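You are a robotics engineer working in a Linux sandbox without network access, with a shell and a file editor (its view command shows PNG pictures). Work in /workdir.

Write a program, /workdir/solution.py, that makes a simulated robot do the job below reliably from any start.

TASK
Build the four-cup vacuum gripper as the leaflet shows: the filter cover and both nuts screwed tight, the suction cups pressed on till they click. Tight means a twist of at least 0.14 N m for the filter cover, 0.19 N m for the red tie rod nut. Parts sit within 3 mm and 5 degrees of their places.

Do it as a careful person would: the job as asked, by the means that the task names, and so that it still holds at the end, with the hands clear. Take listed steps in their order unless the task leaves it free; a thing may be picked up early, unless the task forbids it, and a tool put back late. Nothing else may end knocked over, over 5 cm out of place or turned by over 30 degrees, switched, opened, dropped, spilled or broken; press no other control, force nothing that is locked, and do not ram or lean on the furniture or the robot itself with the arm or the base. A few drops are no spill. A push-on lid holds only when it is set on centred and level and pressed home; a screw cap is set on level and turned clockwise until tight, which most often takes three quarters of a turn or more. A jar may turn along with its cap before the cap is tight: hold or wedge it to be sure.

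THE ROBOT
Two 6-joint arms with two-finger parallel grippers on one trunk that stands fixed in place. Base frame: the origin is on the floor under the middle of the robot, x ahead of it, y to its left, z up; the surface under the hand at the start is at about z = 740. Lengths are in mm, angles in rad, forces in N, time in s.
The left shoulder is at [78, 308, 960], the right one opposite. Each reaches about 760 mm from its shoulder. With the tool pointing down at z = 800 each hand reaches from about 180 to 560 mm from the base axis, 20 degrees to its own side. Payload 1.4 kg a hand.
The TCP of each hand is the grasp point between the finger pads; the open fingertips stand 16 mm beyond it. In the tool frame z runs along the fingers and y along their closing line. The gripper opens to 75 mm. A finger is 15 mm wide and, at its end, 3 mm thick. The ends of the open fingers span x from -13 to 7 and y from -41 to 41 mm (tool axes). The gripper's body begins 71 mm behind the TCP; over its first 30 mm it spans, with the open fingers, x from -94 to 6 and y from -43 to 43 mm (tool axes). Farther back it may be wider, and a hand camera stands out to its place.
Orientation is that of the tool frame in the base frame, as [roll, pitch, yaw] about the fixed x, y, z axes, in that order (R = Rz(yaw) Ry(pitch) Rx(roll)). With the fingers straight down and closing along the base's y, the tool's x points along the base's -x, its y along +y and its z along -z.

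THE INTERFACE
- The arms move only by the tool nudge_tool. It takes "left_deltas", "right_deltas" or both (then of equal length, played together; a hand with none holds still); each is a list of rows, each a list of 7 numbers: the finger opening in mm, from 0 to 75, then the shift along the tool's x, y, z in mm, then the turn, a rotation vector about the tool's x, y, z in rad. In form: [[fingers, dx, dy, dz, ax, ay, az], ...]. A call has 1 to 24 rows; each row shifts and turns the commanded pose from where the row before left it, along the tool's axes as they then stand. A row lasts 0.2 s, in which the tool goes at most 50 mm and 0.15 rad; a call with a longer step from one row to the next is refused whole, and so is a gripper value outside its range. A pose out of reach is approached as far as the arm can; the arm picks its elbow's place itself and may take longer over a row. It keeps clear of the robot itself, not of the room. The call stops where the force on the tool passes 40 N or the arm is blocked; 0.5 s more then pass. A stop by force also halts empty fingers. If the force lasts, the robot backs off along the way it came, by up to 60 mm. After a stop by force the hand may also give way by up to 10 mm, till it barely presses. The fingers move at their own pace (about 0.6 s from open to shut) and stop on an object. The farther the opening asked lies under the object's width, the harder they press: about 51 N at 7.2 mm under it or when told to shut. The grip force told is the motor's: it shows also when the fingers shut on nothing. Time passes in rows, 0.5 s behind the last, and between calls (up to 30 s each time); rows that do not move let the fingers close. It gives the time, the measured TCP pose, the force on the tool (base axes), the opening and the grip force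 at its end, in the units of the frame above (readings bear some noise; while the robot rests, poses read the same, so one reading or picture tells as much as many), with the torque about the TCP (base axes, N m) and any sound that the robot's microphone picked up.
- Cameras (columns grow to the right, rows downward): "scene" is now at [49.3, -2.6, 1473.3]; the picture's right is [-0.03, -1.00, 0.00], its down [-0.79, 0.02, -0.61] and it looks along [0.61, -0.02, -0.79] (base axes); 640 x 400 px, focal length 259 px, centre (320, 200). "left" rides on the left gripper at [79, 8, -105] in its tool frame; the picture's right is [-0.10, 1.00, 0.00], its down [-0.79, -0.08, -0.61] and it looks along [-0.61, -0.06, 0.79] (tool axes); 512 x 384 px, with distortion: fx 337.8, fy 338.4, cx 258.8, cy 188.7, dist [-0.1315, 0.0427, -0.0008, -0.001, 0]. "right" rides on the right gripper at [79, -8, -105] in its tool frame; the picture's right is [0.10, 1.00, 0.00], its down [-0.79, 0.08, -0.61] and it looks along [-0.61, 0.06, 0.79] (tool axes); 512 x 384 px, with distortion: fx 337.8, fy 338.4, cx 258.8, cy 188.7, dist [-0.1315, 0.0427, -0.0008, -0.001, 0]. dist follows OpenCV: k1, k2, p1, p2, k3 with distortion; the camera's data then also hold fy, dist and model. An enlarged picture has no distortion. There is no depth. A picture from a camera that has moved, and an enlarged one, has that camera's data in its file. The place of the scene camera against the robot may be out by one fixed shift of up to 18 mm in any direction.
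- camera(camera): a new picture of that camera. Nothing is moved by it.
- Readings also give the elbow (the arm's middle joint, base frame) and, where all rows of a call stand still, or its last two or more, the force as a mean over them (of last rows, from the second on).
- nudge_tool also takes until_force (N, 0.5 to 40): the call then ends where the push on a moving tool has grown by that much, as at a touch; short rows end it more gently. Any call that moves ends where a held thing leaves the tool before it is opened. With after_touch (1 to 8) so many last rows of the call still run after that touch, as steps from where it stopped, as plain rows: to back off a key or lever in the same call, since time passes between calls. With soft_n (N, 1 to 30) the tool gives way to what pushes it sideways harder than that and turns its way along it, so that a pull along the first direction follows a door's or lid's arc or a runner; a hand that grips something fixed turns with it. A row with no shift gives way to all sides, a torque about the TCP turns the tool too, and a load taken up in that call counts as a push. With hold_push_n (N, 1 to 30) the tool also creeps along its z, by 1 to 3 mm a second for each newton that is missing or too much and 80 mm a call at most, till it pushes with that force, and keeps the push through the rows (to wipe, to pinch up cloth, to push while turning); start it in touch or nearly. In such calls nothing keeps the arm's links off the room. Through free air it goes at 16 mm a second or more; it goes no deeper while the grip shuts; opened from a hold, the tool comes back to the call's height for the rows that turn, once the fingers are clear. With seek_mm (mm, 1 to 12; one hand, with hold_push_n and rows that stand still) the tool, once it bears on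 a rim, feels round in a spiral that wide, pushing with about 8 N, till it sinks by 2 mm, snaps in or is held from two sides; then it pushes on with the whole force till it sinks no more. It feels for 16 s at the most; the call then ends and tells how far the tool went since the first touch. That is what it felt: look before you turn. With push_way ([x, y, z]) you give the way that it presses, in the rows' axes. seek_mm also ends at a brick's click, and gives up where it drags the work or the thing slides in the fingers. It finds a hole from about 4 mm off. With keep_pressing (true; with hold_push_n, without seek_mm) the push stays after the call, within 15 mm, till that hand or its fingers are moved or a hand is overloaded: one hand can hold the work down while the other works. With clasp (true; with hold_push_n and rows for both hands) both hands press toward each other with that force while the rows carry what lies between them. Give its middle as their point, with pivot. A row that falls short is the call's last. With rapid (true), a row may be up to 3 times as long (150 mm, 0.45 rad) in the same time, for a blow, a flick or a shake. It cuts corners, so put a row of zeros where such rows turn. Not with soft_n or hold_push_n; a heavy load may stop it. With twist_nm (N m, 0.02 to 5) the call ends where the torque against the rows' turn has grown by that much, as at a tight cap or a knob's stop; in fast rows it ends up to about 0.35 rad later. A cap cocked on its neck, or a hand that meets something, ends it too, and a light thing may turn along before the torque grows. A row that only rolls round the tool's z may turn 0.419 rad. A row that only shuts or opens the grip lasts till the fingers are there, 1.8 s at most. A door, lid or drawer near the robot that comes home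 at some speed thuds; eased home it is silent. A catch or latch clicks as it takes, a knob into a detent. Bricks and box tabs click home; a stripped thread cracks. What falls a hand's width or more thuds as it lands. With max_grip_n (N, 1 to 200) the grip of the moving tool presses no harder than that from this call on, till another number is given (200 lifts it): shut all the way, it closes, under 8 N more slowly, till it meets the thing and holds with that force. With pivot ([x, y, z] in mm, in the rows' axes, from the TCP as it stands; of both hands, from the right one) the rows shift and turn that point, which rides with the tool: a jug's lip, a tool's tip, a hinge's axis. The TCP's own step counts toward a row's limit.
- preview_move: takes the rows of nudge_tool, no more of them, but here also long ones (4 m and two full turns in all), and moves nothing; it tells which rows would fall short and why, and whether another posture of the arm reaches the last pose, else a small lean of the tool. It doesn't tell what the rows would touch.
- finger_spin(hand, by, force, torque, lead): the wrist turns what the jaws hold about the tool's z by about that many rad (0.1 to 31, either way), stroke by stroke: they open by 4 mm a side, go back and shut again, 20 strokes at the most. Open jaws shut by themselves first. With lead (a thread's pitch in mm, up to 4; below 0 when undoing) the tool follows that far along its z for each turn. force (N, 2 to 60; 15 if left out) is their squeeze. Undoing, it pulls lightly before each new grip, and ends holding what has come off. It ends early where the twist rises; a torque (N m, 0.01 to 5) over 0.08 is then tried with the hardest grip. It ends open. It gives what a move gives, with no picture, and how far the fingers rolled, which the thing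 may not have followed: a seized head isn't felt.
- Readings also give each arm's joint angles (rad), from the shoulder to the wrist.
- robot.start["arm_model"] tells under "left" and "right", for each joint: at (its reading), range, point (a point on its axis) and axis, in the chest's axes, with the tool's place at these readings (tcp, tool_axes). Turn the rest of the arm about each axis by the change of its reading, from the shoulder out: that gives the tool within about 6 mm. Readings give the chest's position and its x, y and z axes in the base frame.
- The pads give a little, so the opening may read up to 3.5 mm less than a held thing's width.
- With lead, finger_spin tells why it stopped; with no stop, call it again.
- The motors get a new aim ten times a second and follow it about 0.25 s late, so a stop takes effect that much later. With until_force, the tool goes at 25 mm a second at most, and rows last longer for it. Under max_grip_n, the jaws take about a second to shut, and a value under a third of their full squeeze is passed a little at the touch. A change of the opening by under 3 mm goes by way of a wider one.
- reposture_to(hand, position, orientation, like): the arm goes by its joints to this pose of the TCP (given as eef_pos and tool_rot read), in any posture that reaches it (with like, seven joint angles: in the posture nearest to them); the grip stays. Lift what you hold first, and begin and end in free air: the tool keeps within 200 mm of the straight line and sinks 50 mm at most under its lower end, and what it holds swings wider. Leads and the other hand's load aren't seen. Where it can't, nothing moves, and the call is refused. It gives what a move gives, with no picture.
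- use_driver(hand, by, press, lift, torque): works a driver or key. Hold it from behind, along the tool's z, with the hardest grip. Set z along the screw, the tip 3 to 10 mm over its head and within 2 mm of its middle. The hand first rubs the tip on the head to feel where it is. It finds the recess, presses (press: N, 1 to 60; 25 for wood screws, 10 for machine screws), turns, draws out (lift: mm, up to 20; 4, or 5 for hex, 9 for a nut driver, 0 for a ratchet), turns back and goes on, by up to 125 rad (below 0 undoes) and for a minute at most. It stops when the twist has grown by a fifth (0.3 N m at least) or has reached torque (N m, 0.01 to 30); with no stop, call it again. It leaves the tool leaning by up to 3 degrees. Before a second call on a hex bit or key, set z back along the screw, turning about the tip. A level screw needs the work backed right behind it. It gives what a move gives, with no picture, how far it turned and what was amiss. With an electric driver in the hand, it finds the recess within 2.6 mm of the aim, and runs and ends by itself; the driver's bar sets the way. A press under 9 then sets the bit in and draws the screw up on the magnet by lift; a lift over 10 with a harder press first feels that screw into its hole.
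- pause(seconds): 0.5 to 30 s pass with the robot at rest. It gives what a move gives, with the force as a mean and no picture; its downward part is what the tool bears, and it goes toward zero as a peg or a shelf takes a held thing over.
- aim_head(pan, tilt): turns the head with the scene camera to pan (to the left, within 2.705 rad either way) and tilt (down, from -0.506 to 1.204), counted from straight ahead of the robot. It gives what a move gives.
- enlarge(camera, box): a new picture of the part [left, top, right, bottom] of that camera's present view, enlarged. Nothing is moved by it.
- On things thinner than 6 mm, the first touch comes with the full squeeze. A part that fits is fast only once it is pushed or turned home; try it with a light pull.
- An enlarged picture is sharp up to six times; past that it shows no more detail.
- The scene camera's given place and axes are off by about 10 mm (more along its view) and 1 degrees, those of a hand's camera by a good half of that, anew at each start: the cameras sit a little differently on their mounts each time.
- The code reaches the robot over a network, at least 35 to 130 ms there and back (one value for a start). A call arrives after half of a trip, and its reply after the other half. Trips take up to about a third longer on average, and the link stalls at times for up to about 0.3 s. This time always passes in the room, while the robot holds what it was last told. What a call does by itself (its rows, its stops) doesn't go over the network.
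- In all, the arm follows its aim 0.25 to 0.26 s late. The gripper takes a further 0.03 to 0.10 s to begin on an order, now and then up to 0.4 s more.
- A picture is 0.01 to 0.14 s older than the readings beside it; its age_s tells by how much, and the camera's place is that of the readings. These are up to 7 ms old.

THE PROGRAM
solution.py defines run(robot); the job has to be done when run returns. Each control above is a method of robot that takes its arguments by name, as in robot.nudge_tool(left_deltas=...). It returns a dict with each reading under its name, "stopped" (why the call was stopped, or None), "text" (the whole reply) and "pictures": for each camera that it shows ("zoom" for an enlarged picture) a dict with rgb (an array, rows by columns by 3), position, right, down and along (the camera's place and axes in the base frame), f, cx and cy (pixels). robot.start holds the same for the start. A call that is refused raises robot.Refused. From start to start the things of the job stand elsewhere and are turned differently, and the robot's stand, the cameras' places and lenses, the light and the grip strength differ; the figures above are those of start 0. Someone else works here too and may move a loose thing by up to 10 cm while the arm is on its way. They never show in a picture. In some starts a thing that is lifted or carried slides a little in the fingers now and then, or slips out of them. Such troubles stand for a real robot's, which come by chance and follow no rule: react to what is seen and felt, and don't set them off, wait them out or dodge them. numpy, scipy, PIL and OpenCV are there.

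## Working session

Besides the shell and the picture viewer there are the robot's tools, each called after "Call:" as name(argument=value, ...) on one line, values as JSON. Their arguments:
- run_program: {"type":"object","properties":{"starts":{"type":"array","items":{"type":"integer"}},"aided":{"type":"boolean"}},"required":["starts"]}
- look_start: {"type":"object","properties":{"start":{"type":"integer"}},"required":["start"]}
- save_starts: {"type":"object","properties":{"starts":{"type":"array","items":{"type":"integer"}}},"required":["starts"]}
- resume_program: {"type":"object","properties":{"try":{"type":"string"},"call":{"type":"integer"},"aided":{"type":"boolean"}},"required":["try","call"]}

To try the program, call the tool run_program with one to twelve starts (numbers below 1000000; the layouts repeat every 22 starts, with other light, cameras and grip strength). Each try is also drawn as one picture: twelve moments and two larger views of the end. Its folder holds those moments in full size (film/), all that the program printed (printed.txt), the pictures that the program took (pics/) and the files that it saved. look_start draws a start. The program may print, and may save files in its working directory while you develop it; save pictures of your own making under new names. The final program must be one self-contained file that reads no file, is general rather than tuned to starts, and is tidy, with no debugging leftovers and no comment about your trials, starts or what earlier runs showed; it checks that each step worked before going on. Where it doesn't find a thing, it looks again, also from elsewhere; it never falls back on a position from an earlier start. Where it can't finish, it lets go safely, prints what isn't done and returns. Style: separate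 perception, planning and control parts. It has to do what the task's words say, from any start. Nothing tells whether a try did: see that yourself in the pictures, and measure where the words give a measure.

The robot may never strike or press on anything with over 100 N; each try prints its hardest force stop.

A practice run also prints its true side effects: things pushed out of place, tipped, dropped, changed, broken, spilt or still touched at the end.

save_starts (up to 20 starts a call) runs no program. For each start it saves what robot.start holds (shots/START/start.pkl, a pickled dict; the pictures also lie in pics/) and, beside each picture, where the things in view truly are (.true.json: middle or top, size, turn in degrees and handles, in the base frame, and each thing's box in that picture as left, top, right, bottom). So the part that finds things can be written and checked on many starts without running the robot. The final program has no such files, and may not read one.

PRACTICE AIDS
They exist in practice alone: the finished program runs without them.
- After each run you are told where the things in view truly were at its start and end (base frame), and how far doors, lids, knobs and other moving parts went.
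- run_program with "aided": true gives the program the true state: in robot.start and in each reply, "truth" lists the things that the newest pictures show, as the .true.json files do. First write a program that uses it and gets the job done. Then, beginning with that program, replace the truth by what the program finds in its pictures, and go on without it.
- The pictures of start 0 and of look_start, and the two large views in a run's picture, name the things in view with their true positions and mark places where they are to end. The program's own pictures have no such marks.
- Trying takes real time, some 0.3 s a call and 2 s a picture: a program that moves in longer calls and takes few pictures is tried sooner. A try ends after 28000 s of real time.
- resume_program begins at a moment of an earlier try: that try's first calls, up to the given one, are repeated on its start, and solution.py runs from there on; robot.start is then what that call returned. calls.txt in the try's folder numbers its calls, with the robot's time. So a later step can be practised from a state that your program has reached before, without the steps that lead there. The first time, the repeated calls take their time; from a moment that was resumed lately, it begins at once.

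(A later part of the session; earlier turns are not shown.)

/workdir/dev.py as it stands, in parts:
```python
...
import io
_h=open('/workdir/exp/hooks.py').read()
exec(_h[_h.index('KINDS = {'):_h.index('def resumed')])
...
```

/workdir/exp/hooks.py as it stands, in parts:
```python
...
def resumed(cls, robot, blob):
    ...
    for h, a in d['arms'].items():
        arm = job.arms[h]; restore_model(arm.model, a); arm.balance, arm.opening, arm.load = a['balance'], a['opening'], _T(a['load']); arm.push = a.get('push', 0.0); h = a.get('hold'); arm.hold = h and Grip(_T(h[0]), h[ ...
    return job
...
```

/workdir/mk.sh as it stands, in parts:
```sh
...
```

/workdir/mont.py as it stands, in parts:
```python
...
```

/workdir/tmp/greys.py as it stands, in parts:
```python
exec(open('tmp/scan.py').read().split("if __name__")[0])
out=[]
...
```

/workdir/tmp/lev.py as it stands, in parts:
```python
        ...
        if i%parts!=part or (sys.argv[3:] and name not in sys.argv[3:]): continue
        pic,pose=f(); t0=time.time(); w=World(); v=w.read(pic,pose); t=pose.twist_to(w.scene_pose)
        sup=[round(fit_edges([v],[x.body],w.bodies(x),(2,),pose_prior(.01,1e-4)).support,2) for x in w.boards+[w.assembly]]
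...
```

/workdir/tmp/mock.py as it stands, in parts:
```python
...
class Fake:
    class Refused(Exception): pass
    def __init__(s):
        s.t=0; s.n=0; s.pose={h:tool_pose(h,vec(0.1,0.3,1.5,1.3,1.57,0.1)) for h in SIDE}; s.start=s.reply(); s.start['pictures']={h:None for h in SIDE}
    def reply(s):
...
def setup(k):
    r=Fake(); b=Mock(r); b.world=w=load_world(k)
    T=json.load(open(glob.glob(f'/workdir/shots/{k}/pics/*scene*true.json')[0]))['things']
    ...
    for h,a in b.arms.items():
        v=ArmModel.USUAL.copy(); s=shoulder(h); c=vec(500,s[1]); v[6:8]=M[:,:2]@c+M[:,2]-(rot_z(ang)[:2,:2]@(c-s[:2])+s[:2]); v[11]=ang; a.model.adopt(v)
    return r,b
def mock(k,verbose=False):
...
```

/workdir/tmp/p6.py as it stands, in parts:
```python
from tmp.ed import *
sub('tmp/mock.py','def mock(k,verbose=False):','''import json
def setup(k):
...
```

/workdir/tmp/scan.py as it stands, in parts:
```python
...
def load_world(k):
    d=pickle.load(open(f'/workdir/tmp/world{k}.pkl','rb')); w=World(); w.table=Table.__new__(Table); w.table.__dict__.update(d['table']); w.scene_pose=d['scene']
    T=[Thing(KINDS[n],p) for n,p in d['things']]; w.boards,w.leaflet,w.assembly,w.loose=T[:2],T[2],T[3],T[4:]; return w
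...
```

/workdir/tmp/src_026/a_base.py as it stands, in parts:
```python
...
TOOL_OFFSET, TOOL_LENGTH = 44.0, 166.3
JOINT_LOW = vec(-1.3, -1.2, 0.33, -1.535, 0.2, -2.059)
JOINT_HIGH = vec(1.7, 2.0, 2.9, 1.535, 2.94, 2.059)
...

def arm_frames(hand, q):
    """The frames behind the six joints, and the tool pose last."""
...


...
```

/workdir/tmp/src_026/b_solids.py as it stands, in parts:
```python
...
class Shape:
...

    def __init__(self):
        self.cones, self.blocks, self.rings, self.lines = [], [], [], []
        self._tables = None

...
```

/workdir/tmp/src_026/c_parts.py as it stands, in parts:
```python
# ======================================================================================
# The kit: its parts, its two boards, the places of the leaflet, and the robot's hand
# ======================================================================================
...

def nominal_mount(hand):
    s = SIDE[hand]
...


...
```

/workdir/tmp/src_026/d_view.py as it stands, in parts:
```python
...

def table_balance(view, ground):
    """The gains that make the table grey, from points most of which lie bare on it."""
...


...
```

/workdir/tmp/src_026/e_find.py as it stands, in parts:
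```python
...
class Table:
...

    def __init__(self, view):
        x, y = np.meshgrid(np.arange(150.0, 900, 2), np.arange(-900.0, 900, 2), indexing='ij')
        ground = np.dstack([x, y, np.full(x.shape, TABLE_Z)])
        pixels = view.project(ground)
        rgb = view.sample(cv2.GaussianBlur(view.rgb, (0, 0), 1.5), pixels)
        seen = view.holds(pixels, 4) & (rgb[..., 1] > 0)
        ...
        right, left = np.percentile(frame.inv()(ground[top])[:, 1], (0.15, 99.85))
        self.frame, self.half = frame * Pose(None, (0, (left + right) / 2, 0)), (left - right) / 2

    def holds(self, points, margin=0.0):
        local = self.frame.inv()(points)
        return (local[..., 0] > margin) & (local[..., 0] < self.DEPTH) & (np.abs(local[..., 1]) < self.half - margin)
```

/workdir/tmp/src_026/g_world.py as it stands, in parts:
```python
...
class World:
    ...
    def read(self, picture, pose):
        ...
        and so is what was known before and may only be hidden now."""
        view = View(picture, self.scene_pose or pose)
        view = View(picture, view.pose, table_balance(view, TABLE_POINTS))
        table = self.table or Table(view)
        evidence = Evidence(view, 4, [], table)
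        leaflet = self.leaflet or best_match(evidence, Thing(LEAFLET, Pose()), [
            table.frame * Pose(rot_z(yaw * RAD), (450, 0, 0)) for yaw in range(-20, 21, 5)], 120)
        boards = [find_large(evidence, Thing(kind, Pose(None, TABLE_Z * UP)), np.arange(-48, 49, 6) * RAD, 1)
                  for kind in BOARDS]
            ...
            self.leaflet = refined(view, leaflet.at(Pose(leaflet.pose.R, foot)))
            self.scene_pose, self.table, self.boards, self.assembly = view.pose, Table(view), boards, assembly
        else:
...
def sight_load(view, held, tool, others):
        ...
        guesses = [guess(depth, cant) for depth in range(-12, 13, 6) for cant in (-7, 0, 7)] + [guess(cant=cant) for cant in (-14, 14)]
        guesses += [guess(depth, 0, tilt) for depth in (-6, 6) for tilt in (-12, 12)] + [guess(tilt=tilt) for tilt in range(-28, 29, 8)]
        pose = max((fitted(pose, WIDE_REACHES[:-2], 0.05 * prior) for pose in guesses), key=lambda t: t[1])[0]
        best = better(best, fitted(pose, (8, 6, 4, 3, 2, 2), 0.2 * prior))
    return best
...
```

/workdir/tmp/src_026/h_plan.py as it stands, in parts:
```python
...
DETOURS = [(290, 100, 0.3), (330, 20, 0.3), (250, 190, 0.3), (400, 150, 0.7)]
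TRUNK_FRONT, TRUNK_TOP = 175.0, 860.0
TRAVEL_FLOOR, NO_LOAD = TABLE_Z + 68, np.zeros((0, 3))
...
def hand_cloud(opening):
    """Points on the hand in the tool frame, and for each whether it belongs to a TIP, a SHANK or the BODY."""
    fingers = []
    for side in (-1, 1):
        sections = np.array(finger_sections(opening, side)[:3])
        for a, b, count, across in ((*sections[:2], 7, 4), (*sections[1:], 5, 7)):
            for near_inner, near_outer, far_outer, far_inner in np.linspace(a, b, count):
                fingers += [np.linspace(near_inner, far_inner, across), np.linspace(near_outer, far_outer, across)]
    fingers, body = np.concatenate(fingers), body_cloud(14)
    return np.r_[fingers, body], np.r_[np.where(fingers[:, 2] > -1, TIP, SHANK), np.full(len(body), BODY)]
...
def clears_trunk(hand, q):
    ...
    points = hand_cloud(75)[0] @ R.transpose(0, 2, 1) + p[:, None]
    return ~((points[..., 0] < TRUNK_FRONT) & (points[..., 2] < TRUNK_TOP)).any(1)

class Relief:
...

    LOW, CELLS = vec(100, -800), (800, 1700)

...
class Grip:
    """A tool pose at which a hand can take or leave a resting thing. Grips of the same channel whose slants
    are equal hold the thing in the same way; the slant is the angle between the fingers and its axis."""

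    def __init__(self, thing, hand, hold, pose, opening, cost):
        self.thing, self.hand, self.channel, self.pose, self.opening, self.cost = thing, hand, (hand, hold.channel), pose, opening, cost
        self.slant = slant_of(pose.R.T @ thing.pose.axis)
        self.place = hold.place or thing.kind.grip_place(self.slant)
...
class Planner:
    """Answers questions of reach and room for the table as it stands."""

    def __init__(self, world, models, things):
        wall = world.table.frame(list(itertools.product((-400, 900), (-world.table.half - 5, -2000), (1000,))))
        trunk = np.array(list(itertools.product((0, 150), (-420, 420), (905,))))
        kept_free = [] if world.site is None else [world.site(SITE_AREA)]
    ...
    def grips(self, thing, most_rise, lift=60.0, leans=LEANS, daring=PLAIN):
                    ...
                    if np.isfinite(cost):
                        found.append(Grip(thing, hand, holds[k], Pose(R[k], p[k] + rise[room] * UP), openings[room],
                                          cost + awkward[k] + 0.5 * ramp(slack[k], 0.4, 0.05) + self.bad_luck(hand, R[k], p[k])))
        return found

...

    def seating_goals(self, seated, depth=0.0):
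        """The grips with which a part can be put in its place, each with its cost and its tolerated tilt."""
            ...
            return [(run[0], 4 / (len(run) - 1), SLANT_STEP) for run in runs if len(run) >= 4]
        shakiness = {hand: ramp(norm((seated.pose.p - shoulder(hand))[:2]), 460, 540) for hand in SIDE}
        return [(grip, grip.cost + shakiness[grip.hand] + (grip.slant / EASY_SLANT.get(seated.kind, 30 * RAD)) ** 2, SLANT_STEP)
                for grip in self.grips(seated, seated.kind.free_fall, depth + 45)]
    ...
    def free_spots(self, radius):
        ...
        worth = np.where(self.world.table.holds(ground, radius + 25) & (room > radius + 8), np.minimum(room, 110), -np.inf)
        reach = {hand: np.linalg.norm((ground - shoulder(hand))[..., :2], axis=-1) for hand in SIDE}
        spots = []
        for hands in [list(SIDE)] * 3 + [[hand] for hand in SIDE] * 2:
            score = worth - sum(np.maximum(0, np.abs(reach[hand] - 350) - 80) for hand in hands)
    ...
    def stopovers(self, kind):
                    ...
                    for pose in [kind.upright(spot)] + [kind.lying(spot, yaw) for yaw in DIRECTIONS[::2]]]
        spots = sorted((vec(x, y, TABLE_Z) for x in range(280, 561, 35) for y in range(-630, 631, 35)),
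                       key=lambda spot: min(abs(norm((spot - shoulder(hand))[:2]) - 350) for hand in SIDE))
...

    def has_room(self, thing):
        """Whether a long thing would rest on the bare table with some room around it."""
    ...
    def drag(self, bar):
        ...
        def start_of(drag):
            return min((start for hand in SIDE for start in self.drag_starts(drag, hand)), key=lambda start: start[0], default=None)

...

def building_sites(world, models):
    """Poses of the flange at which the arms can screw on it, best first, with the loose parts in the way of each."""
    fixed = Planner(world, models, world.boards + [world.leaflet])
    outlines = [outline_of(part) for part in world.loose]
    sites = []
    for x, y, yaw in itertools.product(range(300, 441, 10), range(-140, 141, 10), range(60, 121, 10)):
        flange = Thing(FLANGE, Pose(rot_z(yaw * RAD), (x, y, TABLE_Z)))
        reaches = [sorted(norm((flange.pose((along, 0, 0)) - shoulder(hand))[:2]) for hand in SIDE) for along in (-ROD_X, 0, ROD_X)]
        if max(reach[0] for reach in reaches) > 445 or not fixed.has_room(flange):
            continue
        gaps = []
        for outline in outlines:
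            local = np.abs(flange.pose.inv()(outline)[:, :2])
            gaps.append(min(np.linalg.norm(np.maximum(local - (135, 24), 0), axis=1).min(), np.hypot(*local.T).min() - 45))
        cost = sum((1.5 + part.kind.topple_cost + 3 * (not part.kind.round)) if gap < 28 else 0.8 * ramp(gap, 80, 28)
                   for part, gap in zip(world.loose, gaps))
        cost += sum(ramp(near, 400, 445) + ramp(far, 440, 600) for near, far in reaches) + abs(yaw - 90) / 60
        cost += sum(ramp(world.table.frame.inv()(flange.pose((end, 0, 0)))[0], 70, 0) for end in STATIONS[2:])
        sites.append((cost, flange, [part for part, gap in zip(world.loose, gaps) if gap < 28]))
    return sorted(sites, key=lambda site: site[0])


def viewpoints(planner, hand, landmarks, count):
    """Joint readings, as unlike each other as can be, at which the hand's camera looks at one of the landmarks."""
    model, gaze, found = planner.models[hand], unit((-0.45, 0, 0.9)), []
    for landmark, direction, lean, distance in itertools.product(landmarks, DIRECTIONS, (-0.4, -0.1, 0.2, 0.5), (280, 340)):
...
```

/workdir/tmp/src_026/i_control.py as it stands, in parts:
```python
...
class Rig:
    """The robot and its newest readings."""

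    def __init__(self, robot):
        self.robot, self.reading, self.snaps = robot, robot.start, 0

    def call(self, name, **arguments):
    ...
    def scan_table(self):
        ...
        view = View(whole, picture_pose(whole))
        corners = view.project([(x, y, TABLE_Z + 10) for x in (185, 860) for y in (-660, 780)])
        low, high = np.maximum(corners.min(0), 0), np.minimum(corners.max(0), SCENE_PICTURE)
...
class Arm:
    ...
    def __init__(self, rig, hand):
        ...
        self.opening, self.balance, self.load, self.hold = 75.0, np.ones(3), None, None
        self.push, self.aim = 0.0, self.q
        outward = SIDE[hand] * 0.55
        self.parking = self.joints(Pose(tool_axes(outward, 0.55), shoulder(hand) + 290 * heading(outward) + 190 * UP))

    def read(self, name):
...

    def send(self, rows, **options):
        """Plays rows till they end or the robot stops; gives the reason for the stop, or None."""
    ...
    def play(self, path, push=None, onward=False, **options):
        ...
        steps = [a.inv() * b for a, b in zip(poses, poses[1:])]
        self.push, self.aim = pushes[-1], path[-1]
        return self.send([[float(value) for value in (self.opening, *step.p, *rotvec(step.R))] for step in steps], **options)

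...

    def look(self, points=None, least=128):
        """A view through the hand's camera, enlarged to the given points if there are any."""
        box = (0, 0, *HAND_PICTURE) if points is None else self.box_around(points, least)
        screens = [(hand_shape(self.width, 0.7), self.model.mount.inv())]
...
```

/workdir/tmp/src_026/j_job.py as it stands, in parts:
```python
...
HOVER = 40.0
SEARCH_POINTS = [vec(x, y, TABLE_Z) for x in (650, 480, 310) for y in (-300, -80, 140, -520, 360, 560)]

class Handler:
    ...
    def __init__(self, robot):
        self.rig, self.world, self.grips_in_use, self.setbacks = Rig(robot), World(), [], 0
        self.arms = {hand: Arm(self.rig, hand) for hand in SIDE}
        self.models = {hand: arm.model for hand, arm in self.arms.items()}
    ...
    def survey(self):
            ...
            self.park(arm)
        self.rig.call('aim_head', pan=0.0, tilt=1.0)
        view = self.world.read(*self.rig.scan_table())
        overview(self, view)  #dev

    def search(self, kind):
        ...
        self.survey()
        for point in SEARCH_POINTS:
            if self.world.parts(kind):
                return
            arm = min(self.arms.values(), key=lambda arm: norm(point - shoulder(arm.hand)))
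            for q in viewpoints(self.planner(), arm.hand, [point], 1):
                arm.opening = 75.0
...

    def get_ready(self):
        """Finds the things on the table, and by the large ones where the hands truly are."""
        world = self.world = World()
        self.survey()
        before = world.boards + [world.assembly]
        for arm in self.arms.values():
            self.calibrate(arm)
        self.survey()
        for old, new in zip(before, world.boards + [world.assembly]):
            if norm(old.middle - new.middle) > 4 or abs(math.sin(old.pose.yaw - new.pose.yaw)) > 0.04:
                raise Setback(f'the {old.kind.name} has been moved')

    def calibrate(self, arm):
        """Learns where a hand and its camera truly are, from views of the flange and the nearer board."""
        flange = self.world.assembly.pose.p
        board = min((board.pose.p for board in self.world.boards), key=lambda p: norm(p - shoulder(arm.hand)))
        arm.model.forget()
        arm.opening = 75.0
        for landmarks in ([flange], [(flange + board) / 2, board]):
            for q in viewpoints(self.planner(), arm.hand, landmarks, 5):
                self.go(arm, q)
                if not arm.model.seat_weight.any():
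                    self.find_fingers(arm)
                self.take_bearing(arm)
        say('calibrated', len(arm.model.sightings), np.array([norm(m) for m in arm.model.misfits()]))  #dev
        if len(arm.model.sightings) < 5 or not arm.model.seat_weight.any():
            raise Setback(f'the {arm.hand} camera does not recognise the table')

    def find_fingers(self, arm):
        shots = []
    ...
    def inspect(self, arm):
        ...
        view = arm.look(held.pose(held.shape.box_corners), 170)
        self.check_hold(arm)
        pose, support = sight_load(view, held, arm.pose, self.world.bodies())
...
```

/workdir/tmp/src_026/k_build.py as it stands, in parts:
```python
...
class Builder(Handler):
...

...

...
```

```bash
cd /workdir && cat runs/026_start21/log.txt | head -20; cat runs/026_start21/printed.txt | head; ./py -c "
from dev import *
for k in (21,43,65,0,20):
    s=pickle.load(open(f'shots/{k}/start.pkl','rb')); print(k,s['head pan, tilt'],s['left_eef_pos'],s['right_eef_pos'],s['left_joint angles'],s['right_joint angles'])
"; python3 - <<'E'
import json,glob
for k in (21,43,65):
    d=json.load(open(glob.glob(f'/workdir/shots/{k}/pics/*scene*true.json')[0]))
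    print(k,[(t['name'][-6:],t['centre'][:2]) for t in d['things']])
E
```

```text
[19 7s] SETBACK the flange, a board or the leaflet is not in view
[38 13s] SETBACK the flange, a board or the leaflet is not in view
[57 18s] SETBACK the flange, a board or the leaflet is not in view
[76 24s] SETBACK the flange, a board or the leaflet is not in view
[95 30s] SETBACK the flange, a board or the leaflet is not in view
[114 35s] SETBACK the flange, a board or the leaflet is not in view
[133 40s] SETBACK the flange, a board or the leaflet is not in view
Setback: the flange, a board or the leaflet is not in view.
Setback: the flange, a board or the leaflet is not in view.
Setback: the flange, a board or the leaflet is not in view.
Setback: the flange, a board or the leaflet is not in view.
Setback: the flange, a board or the leaflet is not in view.
Setback: the flange, a board or the leaflet is not in view.
Setback: the flange, a board or the leaflet is not in view.
This step has failed too often.
Not done: filter element, filter cover, spacer, spacer, carrier bar, spring, spring, spring, spring, plunger, plunger, plunger, plunger, keeper bar, nut, nut, suction cup, suction cup, suction cup, suction cup.
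21 [0.836, 1.058] [268.1, 323.5, 961.8] [267.2, 52.1, 960.8] [-0.091, -0.065, 0.0, 1.96, 1.25, 1.574, -0.091] [0.949, 0.667, 0.0, 1.012, 1.466, 1.567, 0.948]
43 [0.841, 0.99] [266.3, 405.0, 1021.3] [270.0, 39.3, 961.1] [-0.394, 0.01, 0.0, 1.651, 1.482, 1.576, -0.393] [0.93, 0.62, 0.0, 1.086, 1.438, 1.574, 0.927]
65 [0.812, 0.967] [156.7, 546.2, 960.8] [272.4, 18.0, 962.0] [-1.045, 0.042, 0.0, 1.861, 1.236, 1.581, -1.044] [0.894, 0.543, 0.0, 1.203, 1.395, 1.573, 0.892]
0 [-0.026, 0.909] [288.0, 424.9, 984.6] [367.2, -259.2, 961.9] [-0.426, 0.094, 0.0, 1.709, 1.33, 1.581, -0.424] [0.115, 0.318, 0.0, 1.527, 1.3, 1.569, 0.115]
20 [0.246, 0.969] [363.3, 220.7, 961.9] [275.8, -449.5, 1004.0] [0.222, 0.33, 0.0, 1.513, 1.304, 1.567, 0.223] [-0.517, 0.099, 0.0, 1.625, 1.408, 1.581, -0.513]
21 [('flange', [247.0, 421.0]), ('lement', [317.0, 483.0]), ('r tube', [-2.0, 736.0]), ('r tube', [49.0, 660.0]), ('er bar', [319.0, 656.0]), ('er bar', [252.0, 633.0]), ('spring', [410.0, 127.0]), ('lunger', [433.0, 177.0]), ('spring', [410.0, 484.0]), ('lunger', [523.0, 407.0]), ('spring', [505.0, 20.0]), ('lunger', [576.0, 360.0]), ('spring', [778.0, 360.0]), ('lunger', [409.0, 413.0]), (' cover', [-77.0, 614.0]), ('od nut', [308.0, 270.0])]
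43 [('flange', [247.0, 421.0]), ('lement', [317.0, 483.0]), ('r tube', [-2.0, 736.0]), ('r tube', [49.0, 660.0]), ('er bar', [319.0, 656.0]), ('er bar', [252.0, 633.0]), ('spring', [410.0, 127.0]), ('lunger', [433.0, 177.0]), ('spring', [410.0, 484.0]), ('lunger', [523.0, 407.0]), ('spring', [505.0, 20.0]), ('lunger', [576.0, 360.0]), ('spring', [778.0, 360.0]), ('lunger', [409.0, 413.0]), (' cover', [-77.0, 614.0]), ('od nut', [308.0, 270.0])]
65 [('flange', [247.0, 421.0]), ('lement', [317.0, 483.0]), ('r tube', [-2.0, 736.0]), ('r tube', [50.0, 660.0]), ('er bar', [319.0, 656.0]), ('er bar', [252.0, 633.0]), ('spring', [410.0, 127.0]), ('lunger', [433.0, 177.0]), ('spring', [410.0, 484.0]), ('lunger', [523.0, 407.0]), ('spring', [505.0, 20.0]), ('lunger', [576.0, 360.0]), ('spring', [778.0, 360.0]), ('lunger', [409.0, 413.0]), (' cover', [-77.0, 614.0]), ('od nut', [308.0, 270.0])]
```

```bash
cd /workdir && cat tmp/stat7.py; python3 tmp/stat7.py spring 026 | head -70; ./py -c "
from dev import *
from tmp.scan import load_world
print([(k,tuple(load_world(k).table.frame.p[:2].round()),round(load_world(k).table.frame.yaw/RAD),round(load_world(k).table.half)) for k in range(20)])
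"
```

```text
import re,glob,sys,numpy as np
np.set_printoptions(precision=1,suppress=True,linewidth=200)
def arr(s): return np.array(s.split(),float)
kindw=sys.argv[1]; rows=[]
for f in sorted(sum([glob.glob(f'/workdir/runs/{r}_*/log.txt') for r in sys.argv[2:]],[])):
    lines=open(f).read().splitlines(); run=f.split('/')[-2]; kind=None; A=Ld=None
    for i,l in enumerate(lines):
        m=re.search(r'CHECKPOINT before (\D+?) -?\d',l)
        if m: kind=m.group(1); n=0
        t=re.search(r'TRUE\[(.*?)\]',l)
        if '] assembly' in l and t: A=arr(t[1])
        if '] load' in l and t: Ld=arr(t[1])
        if '] before ' in l and kind==kindw and A is not None and Ld is not None and ' tap ' in lines[i+1]:
            n+=1; b=re.findall(r'\[([^\[\]]*)\]',l); tap=arr(re.findall(r'\[([^\[\]]*)\]',lines[i+1])[1])
            ok='SHORT' in lines[i+2] or 'SHORT' in lines[i+3]
            rows.append((n,ok,*(Ld-A),*arr(b[2]),tap[2]))
R=np.array(rows,float)
F=R[R[:,1]==0]; print(len(R),'fails',len(F),'first ok',R[R[:,0]==1][:,1].mean())
print('z err of load: all first',np.percentile(R[R[:,0]==1][:,4],[0,10,50,90,100]),'xy',np.percentile(np.hypot(*R[R[:,0]==1][:,2:4].T),[10,50,90,100]))
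print('fit tap z = a*truez+b',np.polyfit(F[:,4],F[:,8],1).round(2),'resid',np.std(F[:,8]+F[:,4]).round(2),np.mean(F[:,8]+F[:,4]).round(2))
mis=np.hypot(R[:,2]+R[:,5],R[:,3]+R[:,6])
for lo,hi in zip([0,.5,1,1.5,2,2.5,3],[.5,1,1.5,2,2.5,3,9]):
    s=R[(mis>=lo)&(mis<hi)]; print(lo,len(s),round(s[:,1].mean(),2) if len(s) else '',end=' | ')
print(); print('tries',np.bincount(R[R[:,1]==1][:,0].astype(int)))
115 fails 71 first ok 0.5
z err of load: all first [-2.2 -0.9  0.3  1.3  3.7] xy [0.4 1.1 2.2 7.4]
fit tap z = a*truez+b [-0.8 -0.4] resid 0.68 -0.23
0 9 0.78 | 0.5 19 0.74 | 1 18 0.67 | 1.5 18 0.39 | 2 9 0.11 | 2.5 14 0.07 | 3 25 0.08 | 
tries [ 0 22 13  2  2  0  1  1  0  0  2  0  0  0  0  0  0  0  0  0  1]
[(0, (np.float64(236.0), np.float64(-53.0)), 0, 699), (1, (np.float64(316.0), np.float64(55.0)), -1, 700), (2, (np.float64(253.0), np.float64(31.0)), 1, 699), (3, (np.float64(279.0), np.float64(44.0)), 0, 700), (4, (np.float64(316.0), np.float64(-55.0)), 0, 699), (5, (np.float64(212.0), np.float64(-40.0)), 0, 699), (6, (np.float64(248.0), np.float64(141.0)), 1, 700), (7, (np.float64(278.0), np.float64(58.0)), 0, 700), (8, (np.float64(250.0), np.float64(124.0)), 1, 700), (9, (np.float64(289.0), np.float64(67.0)), -1, 701), (10, (np.float64(205.0), np.float64(134.0)), 0, 700), (11, (np.float64(252.0), np.float64(44.0)), 0, 700), (12, (np.float64(293.0), np.float64(86.0)), 0, 700), (13, (np.float64(246.0), np.float64(-5.0)), 1, 700), (14, (np.float64(300.0), np.float64(-11.0)), -1, 700), (15, (np.float64(316.0), np.float64(40.0)), -1, 699), (16, (np.float64(226.0), np.float64(57.0)), -1, 700), (17, (np.float64(195.0), np.float64(20.0)), 0, 703), (18, (np.float64(215.0), np.float64(4.0)), 0, 701), (19, (np.float64(251.0), np.float64(163.0)), 1, 698)]
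```

```bash
cd /workdir && ./py -c "
from dev import *
from tmp.scan import load_world
for k in range(20):
    w=load_world(k); print(k,[[round(norm((t.pose.p-shoulder(h))[:2])) for t in w.boards+[w.assembly]] for h in SIDE], 'nearest to front', round(min(w.table.frame.inv()(t.middle)[0] for t in w.loose)), round(min(t.middle[0] for t in w.loose)))
"; grep -n "SIDE" src/h_plan.py src/j_job.py src/k_build.py | wc -l
```

```text
0 [[433, 760, 505], [737, 381, 464]] nearest to front 33 267
1 [[521, 715, 572], [825, 455, 635]] nearest to front 20 335
2 [[389, 697, 498], [754, 400, 557]] nearest to front 28 285
3 [[420, 701, 535], [772, 422, 582]] nearest to front 2 281
4 [[423, 802, 672], [694, 460, 607]] nearest to front 39 355
5 [[351, 735, 494], [698, 358, 485]] nearest to front 27 241
6 [[434, 606, 421], [853, 417, 602]] nearest to front 42 295
7 [[408, 688, 418], [777, 423, 544]] nearest to front 41 319
8 [[409, 621, 462], [828, 411, 591]] nearest to front 36 288
9 [[421, 691, 476], [768, 428, 538]] nearest to front 25 307
10 [[373, 585, 488], [817, 370, 607]] nearest to front 39 245
11 [[370, 685, 552], [748, 394, 652]] nearest to front 34 286
12 [[443, 677, 506], [818, 442, 658]] nearest to front 43 337
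13 [[364, 723, 541], [710, 391, 531]] nearest to front 13 261
14 [[444, 758, 558], [741, 439, 557]] nearest to front 27 325
15 [[484, 726, 568], [841, 454, 678]] nearest to front 45 362
16 [[410, 661, 405], [794, 366, 510]] nearest to front 45 265
17 [[301, 677, 516], [652, 333, 467]] nearest to front 46 240
18 [[347, 698, 553], [720, 357, 539]] nearest to front 16 229
19 [[458, 591, 460], [896, 428, 602]] nearest to front 44 294
11
```

```bash
cd /workdir && cat > tmp/e2.py <<'E'
from tmp.ed import *
A,C,D,E_,G,H,I,J,K=[f'src/{n}.py' for n in 'a_base c_parts d_view e_find g_world h_plan i_control j_job k_build'.split()]
sub(A,'JOINT_LOW = vec(-1.3,','JOINT_LOW = vec(-2.45,')
sub(C,'''def nominal_mount(hand):''','''def trunk_shape():
    """The plate that the arms stand on, and their shoulders, a little larger than they are."""
    shape = Shape().block(list(itertools.product((-75, 175), (-415, 415), (860, 885))), BLACK)
    for hand in SIDE:
        shape.lathe([(70, 885), (70, 1020), (0, 1020)], BLACK, shoulder(hand)[:2])
    return shape


def nominal_mount(hand):''')
sub(C,"the places of the leaflet, and the robot's hand","the places of the leaflet, and the robot's own shape")
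sub(D,'''def table_balance(view, ground):''','''def merge(first, second, limbs):
    """One picture from two that differ in where an arm stands, given as a line of pixels in each:
    every pixel comes from the picture in which the arm is farther from it."""
    blank = np.ones(first['glare'].shape, np.uint8)
    gaps = [cv2.distanceTransform(cv2.polylines(blank.copy(), [limb.astype(np.int32)], False, 0), cv2.DIST_L2, 3) for limb in limbs]
    gain, later = np.median((first['rgb'][..., 1] + 1) / (second['rgb'][..., 1] + 1)), gaps[1] > gaps[0]
    return dict(first, rgb=np.where(later[..., None], gain * second['rgb'], first['rgb']), glare=np.where(later, second['glare'], first['glare']))


def table_balance(view, ground):''')
sub(E_,'''    def __init__(self, view):
        x, y = np.meshgrid(np.arange(150.0, 900, 2), np.arange(-900.0, 900, 2), indexing='ij')
        ground = np.dstack([x, y, np.full(x.shape, TABLE_Z)])
        pixels = view.project(ground)
''','''    def __init__(self, view, ahead):
        """`ahead` is a frame whose x points roughly across the table."""
        x, y = np.meshgrid(np.arange(150.0, 900, 2), np.arange(-1000.0, 1000, 2), indexing='ij')
        ground = np.dstack([x, y, np.full(x.shape, TABLE_Z)])
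        pixels = view.project(ahead(ground))
''')
sub(E_,"self.frame, self.half = frame * Pose(None, (0, (left + right) / 2, 0)), (left - right) / 2","self.frame, self.half = ahead * frame * Pose(None, (0, (left + right) / 2, 0)), (left - right) / 2")
sub(G,'''    def __init__(self):
        self.table, self.leaflet, self.scene_pose = None, None, None
''','''    def __init__(self, facing):
        self.ahead, self.table, self.leaflet, self.scene_pose = Pose(rot_z(facing)), None, None, None
''')
sub(G,'''        view = View(picture, self.scene_pose or pose)
        view = View(picture, view.pose, table_balance(view, TABLE_POINTS))
        table = self.table or Table(view)
''','''        view = View(picture, self.scene_pose or pose)
        view = View(picture, view.pose, table_balance(view, self.ahead(TABLE_POINTS)), [(trunk_shape(), pose.inv())])
        table = self.table or Table(view, self.ahead)
''')
sub(G,"Pose(None, TABLE_Z * UP)), np.arange(-48, 49, 6) * RAD, 1)","Pose(None, TABLE_Z * UP)), table.frame.yaw + np.arange(-48, 49, 6) * RAD, 1)")
sub(G,"view.pose, Table(view), boards, assembly","view.pose, Table(view, self.ahead), boards, assembly")
sub(G,'''        guesses += [guess(depth, 0, tilt) for depth in (-6, 6) for tilt in (-12, 12)] + [guess(tilt=tilt) for tilt in range(-28, 29, 8)]
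''','''        guesses += [guess(depth, 0, tilt) for depth in (-6, 6) for tilt in (-12, 12)] + [guess(tilt=tilt) for tilt in range(-28, 29, 8)]
        guesses += [held.pose.shifted(-slip * UP) for slip in (4, 8, 12)]
''')
# planner
sub(H,"TRUNK_FRONT, TRUNK_TOP = 175.0, 860.0","TRUNK_FRONT, TRUNK_SIDE, TRUNK_TOP = 175.0, 450.0, 860.0")
sub(H,"return ~((points[..., 0] < TRUNK_FRONT) & (points[..., 2] < TRUNK_TOP)).any(1)","return ~np.all(np.abs(points) < (TRUNK_FRONT, TRUNK_SIDE, TRUNK_TOP), axis=-1).any(1)")
sub(H,'''    """Points on the hand in the tool frame, and for each whether it belongs to a TIP, a SHANK or the BODY."""
    fingers = []
    for side in (-1, 1):
        sections = np.array(finger_sections(opening, side)[:3])
        for a, b, count, across in ((*sections[:2], 7, 4), (*sections[1:], 5, 7)):
''','''    """Points on the hand in the tool frame, and for each whether it belongs to a TIP, a SHANK or the BODY.
    The hollow far edge of a finger counts as filled."""
    fingers = []
    for side in (-1, 1):
        sections = np.array(finger_sections(opening, side)[:3])
        sections[:, 2:, 0] = np.interp(sections[:, 2:, 2], (-48, FINGER[0][0]), (FINGER[-1][2], FINGER[0][2]))
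        for a, b, count, across in ((*sections[:2], 7, 5), (*sections[1:], 5, 9)):
''')
sub(H,"LOW, CELLS = vec(100, -800), (800, 1700)","LOW, CELLS = vec(-400, -950), (1300, 1900)")
sub(H,'''    def __init__(self, thing, hand, hold, pose, opening, cost):
        self.thing, self.hand, self.channel, self.pose, self.opening, self.cost = thing, hand, (hand, hold.channel), pose, opening, cost
''','''    def __init__(self, thing, hand, hold, pose, opening, cost, shakiness):
        self.thing, self.hand, self.channel, self.pose, self.opening = thing, hand, (hand, hold.channel), pose, opening
        self.cost, self.shakiness = cost + 0.8 * shakiness, shakiness
''')
sub(H,'''are equal hold the thing in the same way; the slant is the angle between the fingers and its axis."""''','''are equal hold the thing in the same way; the slant is the angle between the fingers and its axis. An arm is shaky
    where its elbow is nearly straight."""''')
sub(H,'''                        found.append(Grip(thing, hand, holds[k], Pose(R[k], p[k] + rise[room] * UP), openings[room],
                                          cost + awkward[k] + 0.5 * ramp(slack[k], 0.4, 0.05) + self.bad_luck(hand, R[k], p[k])))
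''','''                        cost += awkward[k] + 0.5 * ramp(slack[k], 0.4, 0.05) + self.bad_luck(hand, R[k], p[k])
                        found.append(Grip(thing, hand, holds[k], Pose(R[k], p[k] + rise[room] * UP), openings[room], cost, ramp(q[k, 2], 1.0, 0.5)))
''')
sub(H,'''        shakiness = {hand: ramp(norm((seated.pose.p - shoulder(hand))[:2]), 460, 540) for hand in SIDE}
        return [(grip, grip.cost + shakiness[grip.hand] + ''','''        return [(grip, grip.cost + grip.shakiness + ''')
sub(H,"itertools.product((-400, 900), (-world.table.half - 5, -2000), (1000,))","itertools.product((-1200, 1200), (-world.table.half - 5, -2000), (1000,))")
sub(H,"itertools.product((0, 150), (-420, 420), (905,))","itertools.product((-60, 150), (-420, 420), (905,))")
sub(H,'''[..., :2], axis=-1) for hand in SIDE}
        spots = []
        for hands in [list(SIDE)] * 3 + [[hand] for hand in SIDE] * 2:''','''[..., :2], axis=-1) for hand in self.models}
        spots = []
        for hands in [list(reach)] * 3 + [[hand] for hand in reach] * 2:''')
cut(H,"        spots = sorted((vec(x, y, TABLE_Z) for x in range(280, 561, 35)","    def has_room",'''        spots = [sorted(self.world.table.grid(35), key=lambda spot: abs(reach_of(hand, spot) - 350)) for hand in self.models]
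        return [thing for yaw in DIRECTIONS[:12] for ranked in spots for thing in itertools.islice(
            filter(self.has_room, (Thing(kind, kind.upright(spot, yaw)) for spot in ranked if spot is not None)), 1)]

''')
sub(H," for spot in ranked if spot is not None))"," for spot in ranked[:250]))")
sub(H,"min((start for hand in SIDE for start in self.drag_starts(drag, hand))","min((start for hand in self.models for start in self.drag_starts(drag, hand))")
sub(E_,'''    def holds(self, points, margin=0.0):
        local = self.frame.inv()(points)''','''    def grid(self, spacing):
        return self.frame(list(itertools.product(np.arange(40, self.DEPTH, spacing), np.arange(-self.half, self.half, spacing), [0])))

    def holds(self, points, margin=0.0):
        local = self.frame.inv()(points)''')
sub(A,'''def arm_frames(hand, q):''','''def reach_of(hand, points):
    """The level distance from a shoulder."""
    return np.linalg.norm((points - shoulder(hand))[..., :2], axis=-1)


def arm_frames(hand, q):''')
sub(H,"reach = {hand: np.linalg.norm((ground - shoulder(hand))[..., :2], axis=-1) for hand in self.models}","reach = {hand: reach_of(hand, ground) for hand in self.models}")
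cut(H,"def building_sites","def viewpoints",'''def building_sites(world, models):
    """Poses of the flange at which the arms can screw on it, each with its cost and the loose parts that are in its way."""
    sides, handy = [shoulder(hand)[1] for hand in models], []
    for spot, turn in itertools.product(world.table.grid(10), np.arange(-30, 31, 10) * RAD):
        outward = azimuth(spot - (SHOULDER_X, np.clip(spot[1], min(sides), max(sides)), 0))
        pose = Pose(rot_z(outward + math.pi / 2 + turn), spot)
        reaches = np.sort([reach_of(hand, pose([(-ROD_X, 0, 0), (0, 0, 0), (ROD_X, 0, 0)])) for hand in models], axis=0)
        if reaches.min() > 270 and reaches[0].max() < 445:
            cost = ramp(reaches[0], 400, 445) + ramp(reaches[0], 310, 270) + np.maximum(0, reaches[-1] - 440) / 160
            handy.append((cost.sum() + abs(turn) / (60 * RAD), Thing(FLANGE, pose)))
    fixed, sites = Planner(world, models, world.boards + [world.leaflet]), []
    outlines = [outline_of(part) for part in world.loose]
    for cost, flange in itertools.islice((site for site in sorted(handy, key=lambda site: site[0]) if fixed.has_room(site[1])), 1500):
        gaps = []
        for outline in outlines:
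            local = np.abs(flange.pose.inv()(outline)[:, :2])
            gaps.append(min(np.linalg.norm(np.maximum(local - (135, 24), 0), axis=1).min(), np.hypot(*local.T).min() - 45))
        cost += sum((1.5 + part.kind.topple_cost + 3 * (not part.kind.round)) if gap < 28 else 0.8 * ramp(gap, 80, 28)
                    for part, gap in zip(world.loose, gaps))
        cost += sum(ramp(world.table.frame.inv()(flange.pose((end, 0, 0)))[0], 70, 0) for end in STATIONS[2:])
        sites.append((cost, flange, [part for part, gap in zip(world.loose, gaps) if gap < 28]))
    return sites


''')
# control
sub(I,'''    """The robot and its newest readings."""

    def __init__(self, robot):
        self.robot, self.reading, self.snaps = robot, robot.start, 0
''','''    """The robot and its newest readings. If it stands askew at the table, its head shows at the start which way that is."""

    def __init__(self, robot):
        self.robot, self.reading, self.snaps = robot, robot.start, 0
        pan = float(robot.start['head pan, tilt'][0])
        self.facing = pan if abs(pan) > 0.35 else 0.0
''')
sub(I,"corners = view.project([(x, y, TABLE_Z + 10) for x in (185, 860) for y in (-660, 780)])","corners = view.project([rot_z(self.facing) @ (x, y, TABLE_Z + 10) for x in (185, 880) for y in (-780, 780)])")
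sub(I,'''        outward = SIDE[hand] * 0.55
        self.parking = self.joints(Pose(tool_axes(outward, 0.55), shoulder(hand) + 290 * heading(outward) + 190 * UP))
''','''        self.parking = self.raised(rig.facing + SIDE[hand] * 0.55)
''')
sub(I,'''    def send(self, rows, **options):''','''    def raised(self, swing, reach=290, height=190, lean=0.55):
        """The readings at which the hand is high over the table, in some direction from the shoulder."""
        return self.joints(Pose(tool_axes(swing, lean), shoulder(self.hand) + reach * heading(swing) + height * UP))

    def send(self, rows, **options):''')
sub(I,'''    def look(self, points=None, least=128):
        """A view through the hand's camera, enlarged to the given points if there are any."""
''','''    def settle(self):
        """Waits till the arm, which trails its command, has come to rest."""
        for _ in range(4 * self.stirred):
            before = self.read_pose
            self.rig.call('pause', seconds=0.5)
            if norm(self.read_pose.p - before.p) < 0.25:
                break
        self.stirred = False

    def look(self, points=None, least=128):
        """A view through the hand's camera, enlarged to the given points if there are any."""
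        self.settle()
''')
sub(I,"self.push, self.aim = 0.0, self.q\n        self.parking","self.push, self.aim, self.stirred = 0.0, self.q, False\n        self.parking")
sub(I,"        self.push, self.aim = pushes[-1], path[-1]\n","        self.push, self.aim, self.stirred = pushes[-1], path[-1], True\n")
sub(J,"SEARCH_POINTS = [vec(x, y, TABLE_Z) for x in (650, 480, 310) for y in (-300, -80, 140, -520, 360, 560)]",
"SEARCH_POINTS = [(x, y, 0) for x in (410, 240, 70) for y in (-330, -110, 110, -550, 330, 550)]\nSCAN_SWINGS, BOARD_REACH = {'left': (-1.2, 1.2), 'right': (1.2, -0.6)}, 570")
sub(J,"self.rig, self.world, self.grips_in_use, self.setbacks = Rig(robot), World(), [], 0\n","self.rig, self.grips_in_use, self.setbacks = Rig(robot), [], 0\n        self.world = World(self.rig.facing)\n")
sub(J,'''        self.rig.call('aim_head', pan=0.0, tilt=1.0)
        view = self.world.read(*self.rig.scan_table())
        overview(self, view)  #dev
''','''        self.rig.call('aim_head', pan=self.rig.facing, tilt=1.0)
        in_view = [arm for arm in self.arms.values() if SIDE[arm.hand] * self.rig.facing > 0]
        view = self.world.read(*(self.scan_around(*in_view) if in_view else self.rig.scan_table()))
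        overview(self, view)  #dev

    def scan_around(self, arm):
        """Scans the table past an arm that cannot leave the picture, by swinging it to one side and then to the other."""
        pictures, limbs = [], []
        for swing in np.add(SCAN_SWINGS[arm.hand], self.rig.facing):
            arm.travel([arm.raised(swing), arm.raised(swing, 500, 110, 0.3)])
            picture, pose = self.rig.scan_table()
            pictures.append(picture)
            limbs.append(View(picture, pose).project([frame.p for frame in arm_frames(arm.hand, arm.q)]))
            arm.travel([arm.raised(swing)])
        self.park(arm)
        return merge(*pictures, limbs), pose
''')
sub(J,'''        for point in SEARCH_POINTS:
            if self.world.parts(kind):
                return
            arm = min(self.arms.values(), key=lambda arm: norm(point - shoulder(arm.hand)))
''','''        for point in self.world.table.frame(SEARCH_POINTS):
            if self.world.parts(kind):
                return
            arm = self.arms[min(self.models, key=lambda hand: reach_of(hand, point))]
''')
cut(J,"    def get_ready(self):","    def find_fingers",'''    def get_ready(self):
        """Finds the things on the table, and by the large ones where the hands truly are. An arm that is far from both boards stays parked."""
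        world = self.world = World(self.rig.facing)
        self.survey()
        before = world.boards + [world.assembly]
        near = {hand: [board.pose.p for board in world.boards if reach_of(hand, board.pose.p) < BOARD_REACH] for hand in SIDE}
        for hand in filter(near.get, SIDE):
            self.calibrate(self.arms[hand], near[hand])
        self.survey()
        for old, new in zip(before, world.boards + [world.assembly]):
            if norm(old.middle - new.middle) > 4 or abs(math.sin(old.pose.yaw - new.pose.yaw)) > 0.04:
                raise Setback(f'the {old.kind.name} has been moved')

    def calibrate(self, arm, boards):
        """Learns where a hand and its camera truly are, from views of the flange and of the boards at some points."""
        flange = self.world.assembly.pose.p
        arm.model.forget()
        arm.opening = 75.0
        for landmarks in [[flange]] + [[(flange + board) / 2, board] for board in boards]:
            for q in viewpoints(self.planner(), arm.hand, landmarks, 5):
                self.go(arm, q)
                if not arm.model.seat_weight.any():
                    self.find_fingers(arm)
                self.take_bearing(arm)
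        say('calibrated', len(arm.model.sightings), np.array([norm(m) for m in arm.model.misfits()]))  #dev
        if len(arm.model.sightings) < 5 or not arm.model.seat_weight.any():
            raise Setback(f'the {arm.hand} camera does not recognise the table')

''')
sub(J,"table_balance(view, TABLE_POINTS)","table_balance(view, world.ahead(TABLE_POINTS))")
E
./py tmp/e2.py; grep -n "self.models\|\.models" src/*.py | cut -c1-170
```

```text
src/h_plan.py:170:        self.world, self.models, self.things = world, models, things
src/h_plan.py:175:        return self if len(left) == len(self.things) else Planner(self.world, self.models, left)
src/h_plan.py:190:        for hand, model in self.models.items():
src/h_plan.py:216:        q = self.models[hand].joints(pose)
src/h_plan.py:233:            runs = [self.turning_range(seated, hand) for hand in self.models]
src/h_plan.py:249:        reach = {hand: reach_of(hand, ground) for hand in self.models}
src/h_plan.py:263:        spots = [sorted(self.world.table.grid(35), key=lambda spot: abs(reach_of(hand, spot) - 350)) for hand in self.models]
src/h_plan.py:338:            return min((start for hand in self.models for start in self.drag_starts(drag, hand)), key=lambda start: start[0], default=None)
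src/h_plan.py:367:            q = self.models[hand].rough_joints(R[fine], moved)
src/h_plan.py:377:        model, rungs = self.models[hand], [q]
src/h_plan.py:390:        R, p = self.models[hand].rough_tools(q)
src/h_plan.py:407:            via = self.models[hand].joints(Pose(tool_axes(swing, lean), shoulder(hand) + reach * heading(swing) + height * UP))
src/h_plan.py:481:    model, gaze, found = planner.models[hand], unit((-0.45, 0, 0.9)), []
src/j_job.py:19:        self.models = {hand: arm.model for hand, arm in self.arms.items()}
src/j_job.py:22:        return Planner(self.world, self.models, self.world.things(*without))
src/j_job.py:73:            arm = self.arms[min(self.models, key=lambda hand: reach_of(hand, point))]
src/k_build.py:55:        _, site, in_the_way = min(building_sites(world, self.models), key=lambda site: site[0], default=(None,) * 3)
src/k_build.py:193:        planner = Planner(world, self.models, world.things(world.assembly) + [world.assembly_without(slot)])
```

```bash
cd /workdir && cat > tmp/e3.py <<'E'
from tmp.ed import *
A,C,D,E_,G,H,I,J,K=[f'src/{n}.py' for n in 'a_base c_parts d_view e_find g_world h_plan i_control j_job k_build'.split()]
sub(H,'''        self.world, self.models, self.things = world, models, things
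''','''        self.world, self.models, self.things = world, models, things
        self.hands = [hand for hand, model in models.items() if model.sightings]
''')
sub(H,'''"""Answers questions of reach and room for the table as it stands."""''','''"""Answers questions of reach and room for the table as it stands. Only the hands that have been calibrated do any work."""''')
sub(H,'''        for hand, model in self.models.items():
            q = model.rough_joints(R, p)
            slack = np.minimum(joint_slack(q), joint_slack(model.rough_joints(R, p + lift * UP)))''','''        for hand in self.hands:
            q, lifted = (self.models[hand].rough_joints(R, p + height * UP) for height in (0, lift))
            slack = np.minimum(joint_slack(q), joint_slack(lifted))''')
sub(H,"for hand in self.models","for hand in self.hands",0)
sub(H,'''        q = self.models[hand].joints(pose)
        if joint_slack(q) < -0.05 or not''','''        q, lifted = (self.models[hand].joints(pose.shifted(height * UP)) for height in (0, 45))
        if min(joint_slack(q), joint_slack(lifted)) < -0.05 or not''')
sub(H,'''    sides, handy = [shoulder(hand)[1] for hand in models], []
''','''    fixed, handy, sites = Planner(world, models, world.boards + [world.leaflet]), [], []
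    sides = [shoulder(hand)[1] for hand in fixed.hands]
''')
sub(H,"(ROD_X, 0, 0)])) for hand in models], axis=0)","(ROD_X, 0, 0)])) for hand in fixed.hands], axis=0)")
sub(H,"    fixed, sites = Planner(world, models, world.boards + [world.leaflet]), []\n","")
sub(J,"min(self.models, key=lambda hand: reach_of(hand, point))]\n            for q in viewpoints(self.planner(), arm.hand, [point], 1):","min(planner.hands, key=lambda hand: reach_of(hand, point))]\n            for q in viewpoints(planner, arm.hand, [point], 1):")
sub(J,"                return\n            arm = self.arms[min(","                return\n            planner = self.planner()\n            arm = self.arms[min(")
sub(K,'''            self.check_hold(arm)
            arm.relax()
            if joined:
                return arm.pose.p[2] - seated.p[2]
''','''            early = arm.pose.p[2] - seated.p[2] - slot.depth
            self.check_hold(arm)
            arm.relax()
            if joined:
                return arm.pose.p[2] - seated.p[2]
            if kind is SPRING:
                shift = self.lower_load(arm, np.clip(0.8 * (early + 0.25), -2.5, 2.5))
                misses = [miss + shift for miss in misses]
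''')
sub(K,'''    def hover(self, arm, slot, grip):''','''    def lower_load(self, arm, amount):
        """Takes a load that has touched early to be so much lower, and thus farther along the camera's line of sight; gives that shift."""
        sight = unit(arm.held.middle - arm.model.camera(arm.q).p)
        shift = amount * sight / max(-sight[2], 0.5)
        arm.load = arm.load.at(arm.pose.inv() * arm.held.pose.shifted(shift))
        return shift

    def hover(self, arm, slot, grip):''')
sub(K,"return left_to_go() < rise + HIGHEST_SEAT","return left_to_go() < max(rise + HIGHEST_SEAT, slot.kind.free_fall + 2)")
sub(K,'''        span = max(3, len(self.turning_grips(arm, slot)) - 1) * DIRECTIONS[1]
''','''        span = self.planner().free_turn(grip)
''')
sub(H,'''    def seating_goals(self, seated, depth=0.0):''','''    def free_turn(self, grip):
        """How far a hand can turn clockwise from an upright grip."""
        def is_free(angle):
            return self.rise(grip.hand, grip.pose.turned_about(rot_z(-angle), grip.thing.pose.p), grip.opening) < 4

        return max(itertools.takewhile(is_free, DIRECTIONS[3:LONGEST_RUN]), default=DIRECTIONS[2])

    def seating_goals(self, seated, depth=0.0):''')
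sub('tmp/mock.py',"a.model.adopt(v)\n","a.model.adopt(v); a.model.sightings=[0]*any(reach_of(h,t.pose.p)<BOARD_REACH for t in w.boards)\n")
sub('tmp/mock.py',"s.start['pictures']=","s.start['head pan, tilt']=[pan,1]; s.start['pictures']=")
sub('tmp/mock.py',"def __init__(s):","def __init__(s,pan):")
sub('tmp/mock.py',"r=Fake();","r=Fake(0.82*(k==21));")
sub('tmp/scan.py',"w=World(); w.table=Table.__new__","w=World(0.82*(k==21)); w.table=Table.__new__")
sub('tmp/scan.py',"w=World(); v=","w=World(0); v=")
sub('tmp/lev.py',"w=World()","w=World(0)")
sub('dev.py',"World()","World(0)")
sub('exp/hooks.py',"h[4], h[5])","h[4], h[5], 0.0)")
E
./py tmp/e3.py; cp tmp/lev_new.txt tmp/lev_prev.txt; cat > exp/e40.py <<'E'
def run(robot):
    job = Builder(robot)
    try:
        job.persist(job.get_ready)
        checkpoint(job, 'ready')
    except Impasse:
        pass
E
./mk.sh src/*.py exp/hooks.py exp/e40.py; (./py tmp/lev.py 0 2 > tmp/l0.txt 2>&1 &) ; (./py tmp/mock.py 0 5 > tmp/m1.txt 2>&1 &); sleep 60; cat tmp/m1.txt tmp/l0.txt; head -12 tmp/lev_prev.txt
```

```text
0 left 0 sim 945 cpu 17 legs 27 maxcost 2.4 | SITE [306.62  16.8  740.  ] 90 ['filter cover', 'spring']
5 left 0 sim 918 cpu 16 legs 25 maxcost 1.8 | SITE [411.12  51.98 740.  ] 90 []
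s0 9s -8.7 [0.39 0.44] [0.73, 0.76, 0.82] n 13 scale 1.0040 med 0.3 p80 0.6 [] []
s2 8s 0.9 [0.77 0.3 ] [0.74, 0.75, 0.81] n 13 scale 1.0029 med 0.7 p80 0.8 [] []
s4 10s 4.3 [0.83 0.05] [0.74, 0.71, 0.79] n 14 scale 1.0035 med 0.7 p80 0.8 [] []
s6 9s 3.2 [-0.08 -0.06] [0.65, 0.77, 0.79] n 13 scale 1.0044 med 0.5 p80 0.7 [] []
s8 9s -8.1 [-1.29  0.44] [0.79, 0.7, 0.78] n 13 scale 1.0059 med 0.6 p80 0.8 [] []
s10 10s -11.5 [-0.05  0.65] [0.7, 0.71, 0.79] n 13 scale 1.0051 med 0.5 p80 0.6 [] []
022_start0 10s -8.7 [0.39 0.44] [0.73, 0.74, 0.81] n 13 scale 1.0044 med 0.3 p80 0.4 [] []
022_start2 10s 0.8 [0.75 0.24] [0.77, 0.75, 0.8] n 13 scale 1.0040 med 0.4 p80 1.0 [] []
022_start3 10s 3.1 [ 0.03 -0.7 ] [0.79, 0.77, 0.84] n 13 scale 1.0042 med 0.3 p80 0.6 [] []
022_start5 9s 5.9 [-0.16 -0.15] [0.73, 0.76, 0.8] n 13 scale 1.0053 med 0.4 p80 0.9 [] []
022_start6 10s 3.0 [-0.07 -0.09] [0.63, 0.77, 0.78] n 13 scale 1.0048 med 0.5 p80 0.7 [] []
022_start7 11s -24.0 [-0.21  0.2 ] [0.73, 0.76, 0.79] n 13 scale 1.0044 med 0.5 p80 0.8 [] []
022_start10 11s -11.4 [-0.1   0.67] [0.67, 0.75, 0.79] n 13 scale 1.0053 med 0.6 p80 0.7 [] []
022_start11 9s 4.9 [-0.17  0.37] [0.81, 0.8, 0.79] n 13 scale 1.0038 med 0.5 p80 0.8 [] []
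022_start12 9s 16.9 [ 0.49 -0.15] [0.76, 0.75, 0.8] n 13 scale 1.0048 med 0.5 p80 0.7 [] []
022_start17 11s -11.3 [-0.3   0.27] [0.78, 0.76, 0.78] n 13 scale 1.0055 med 0.3 p80 0.7 [] []
022_start18 10s -1.4 [-0.45  0.59] [0.76, 0.81, 0.83] n 13 scale 1.0055 med 0.3 p80 0.7 [] []
022_start19 12s 10.9 [-0.73 -0.22] [0.67, 0.73, 0.77] n 13 scale 1.0047 med 0.7 p80 1.0 [] []
```

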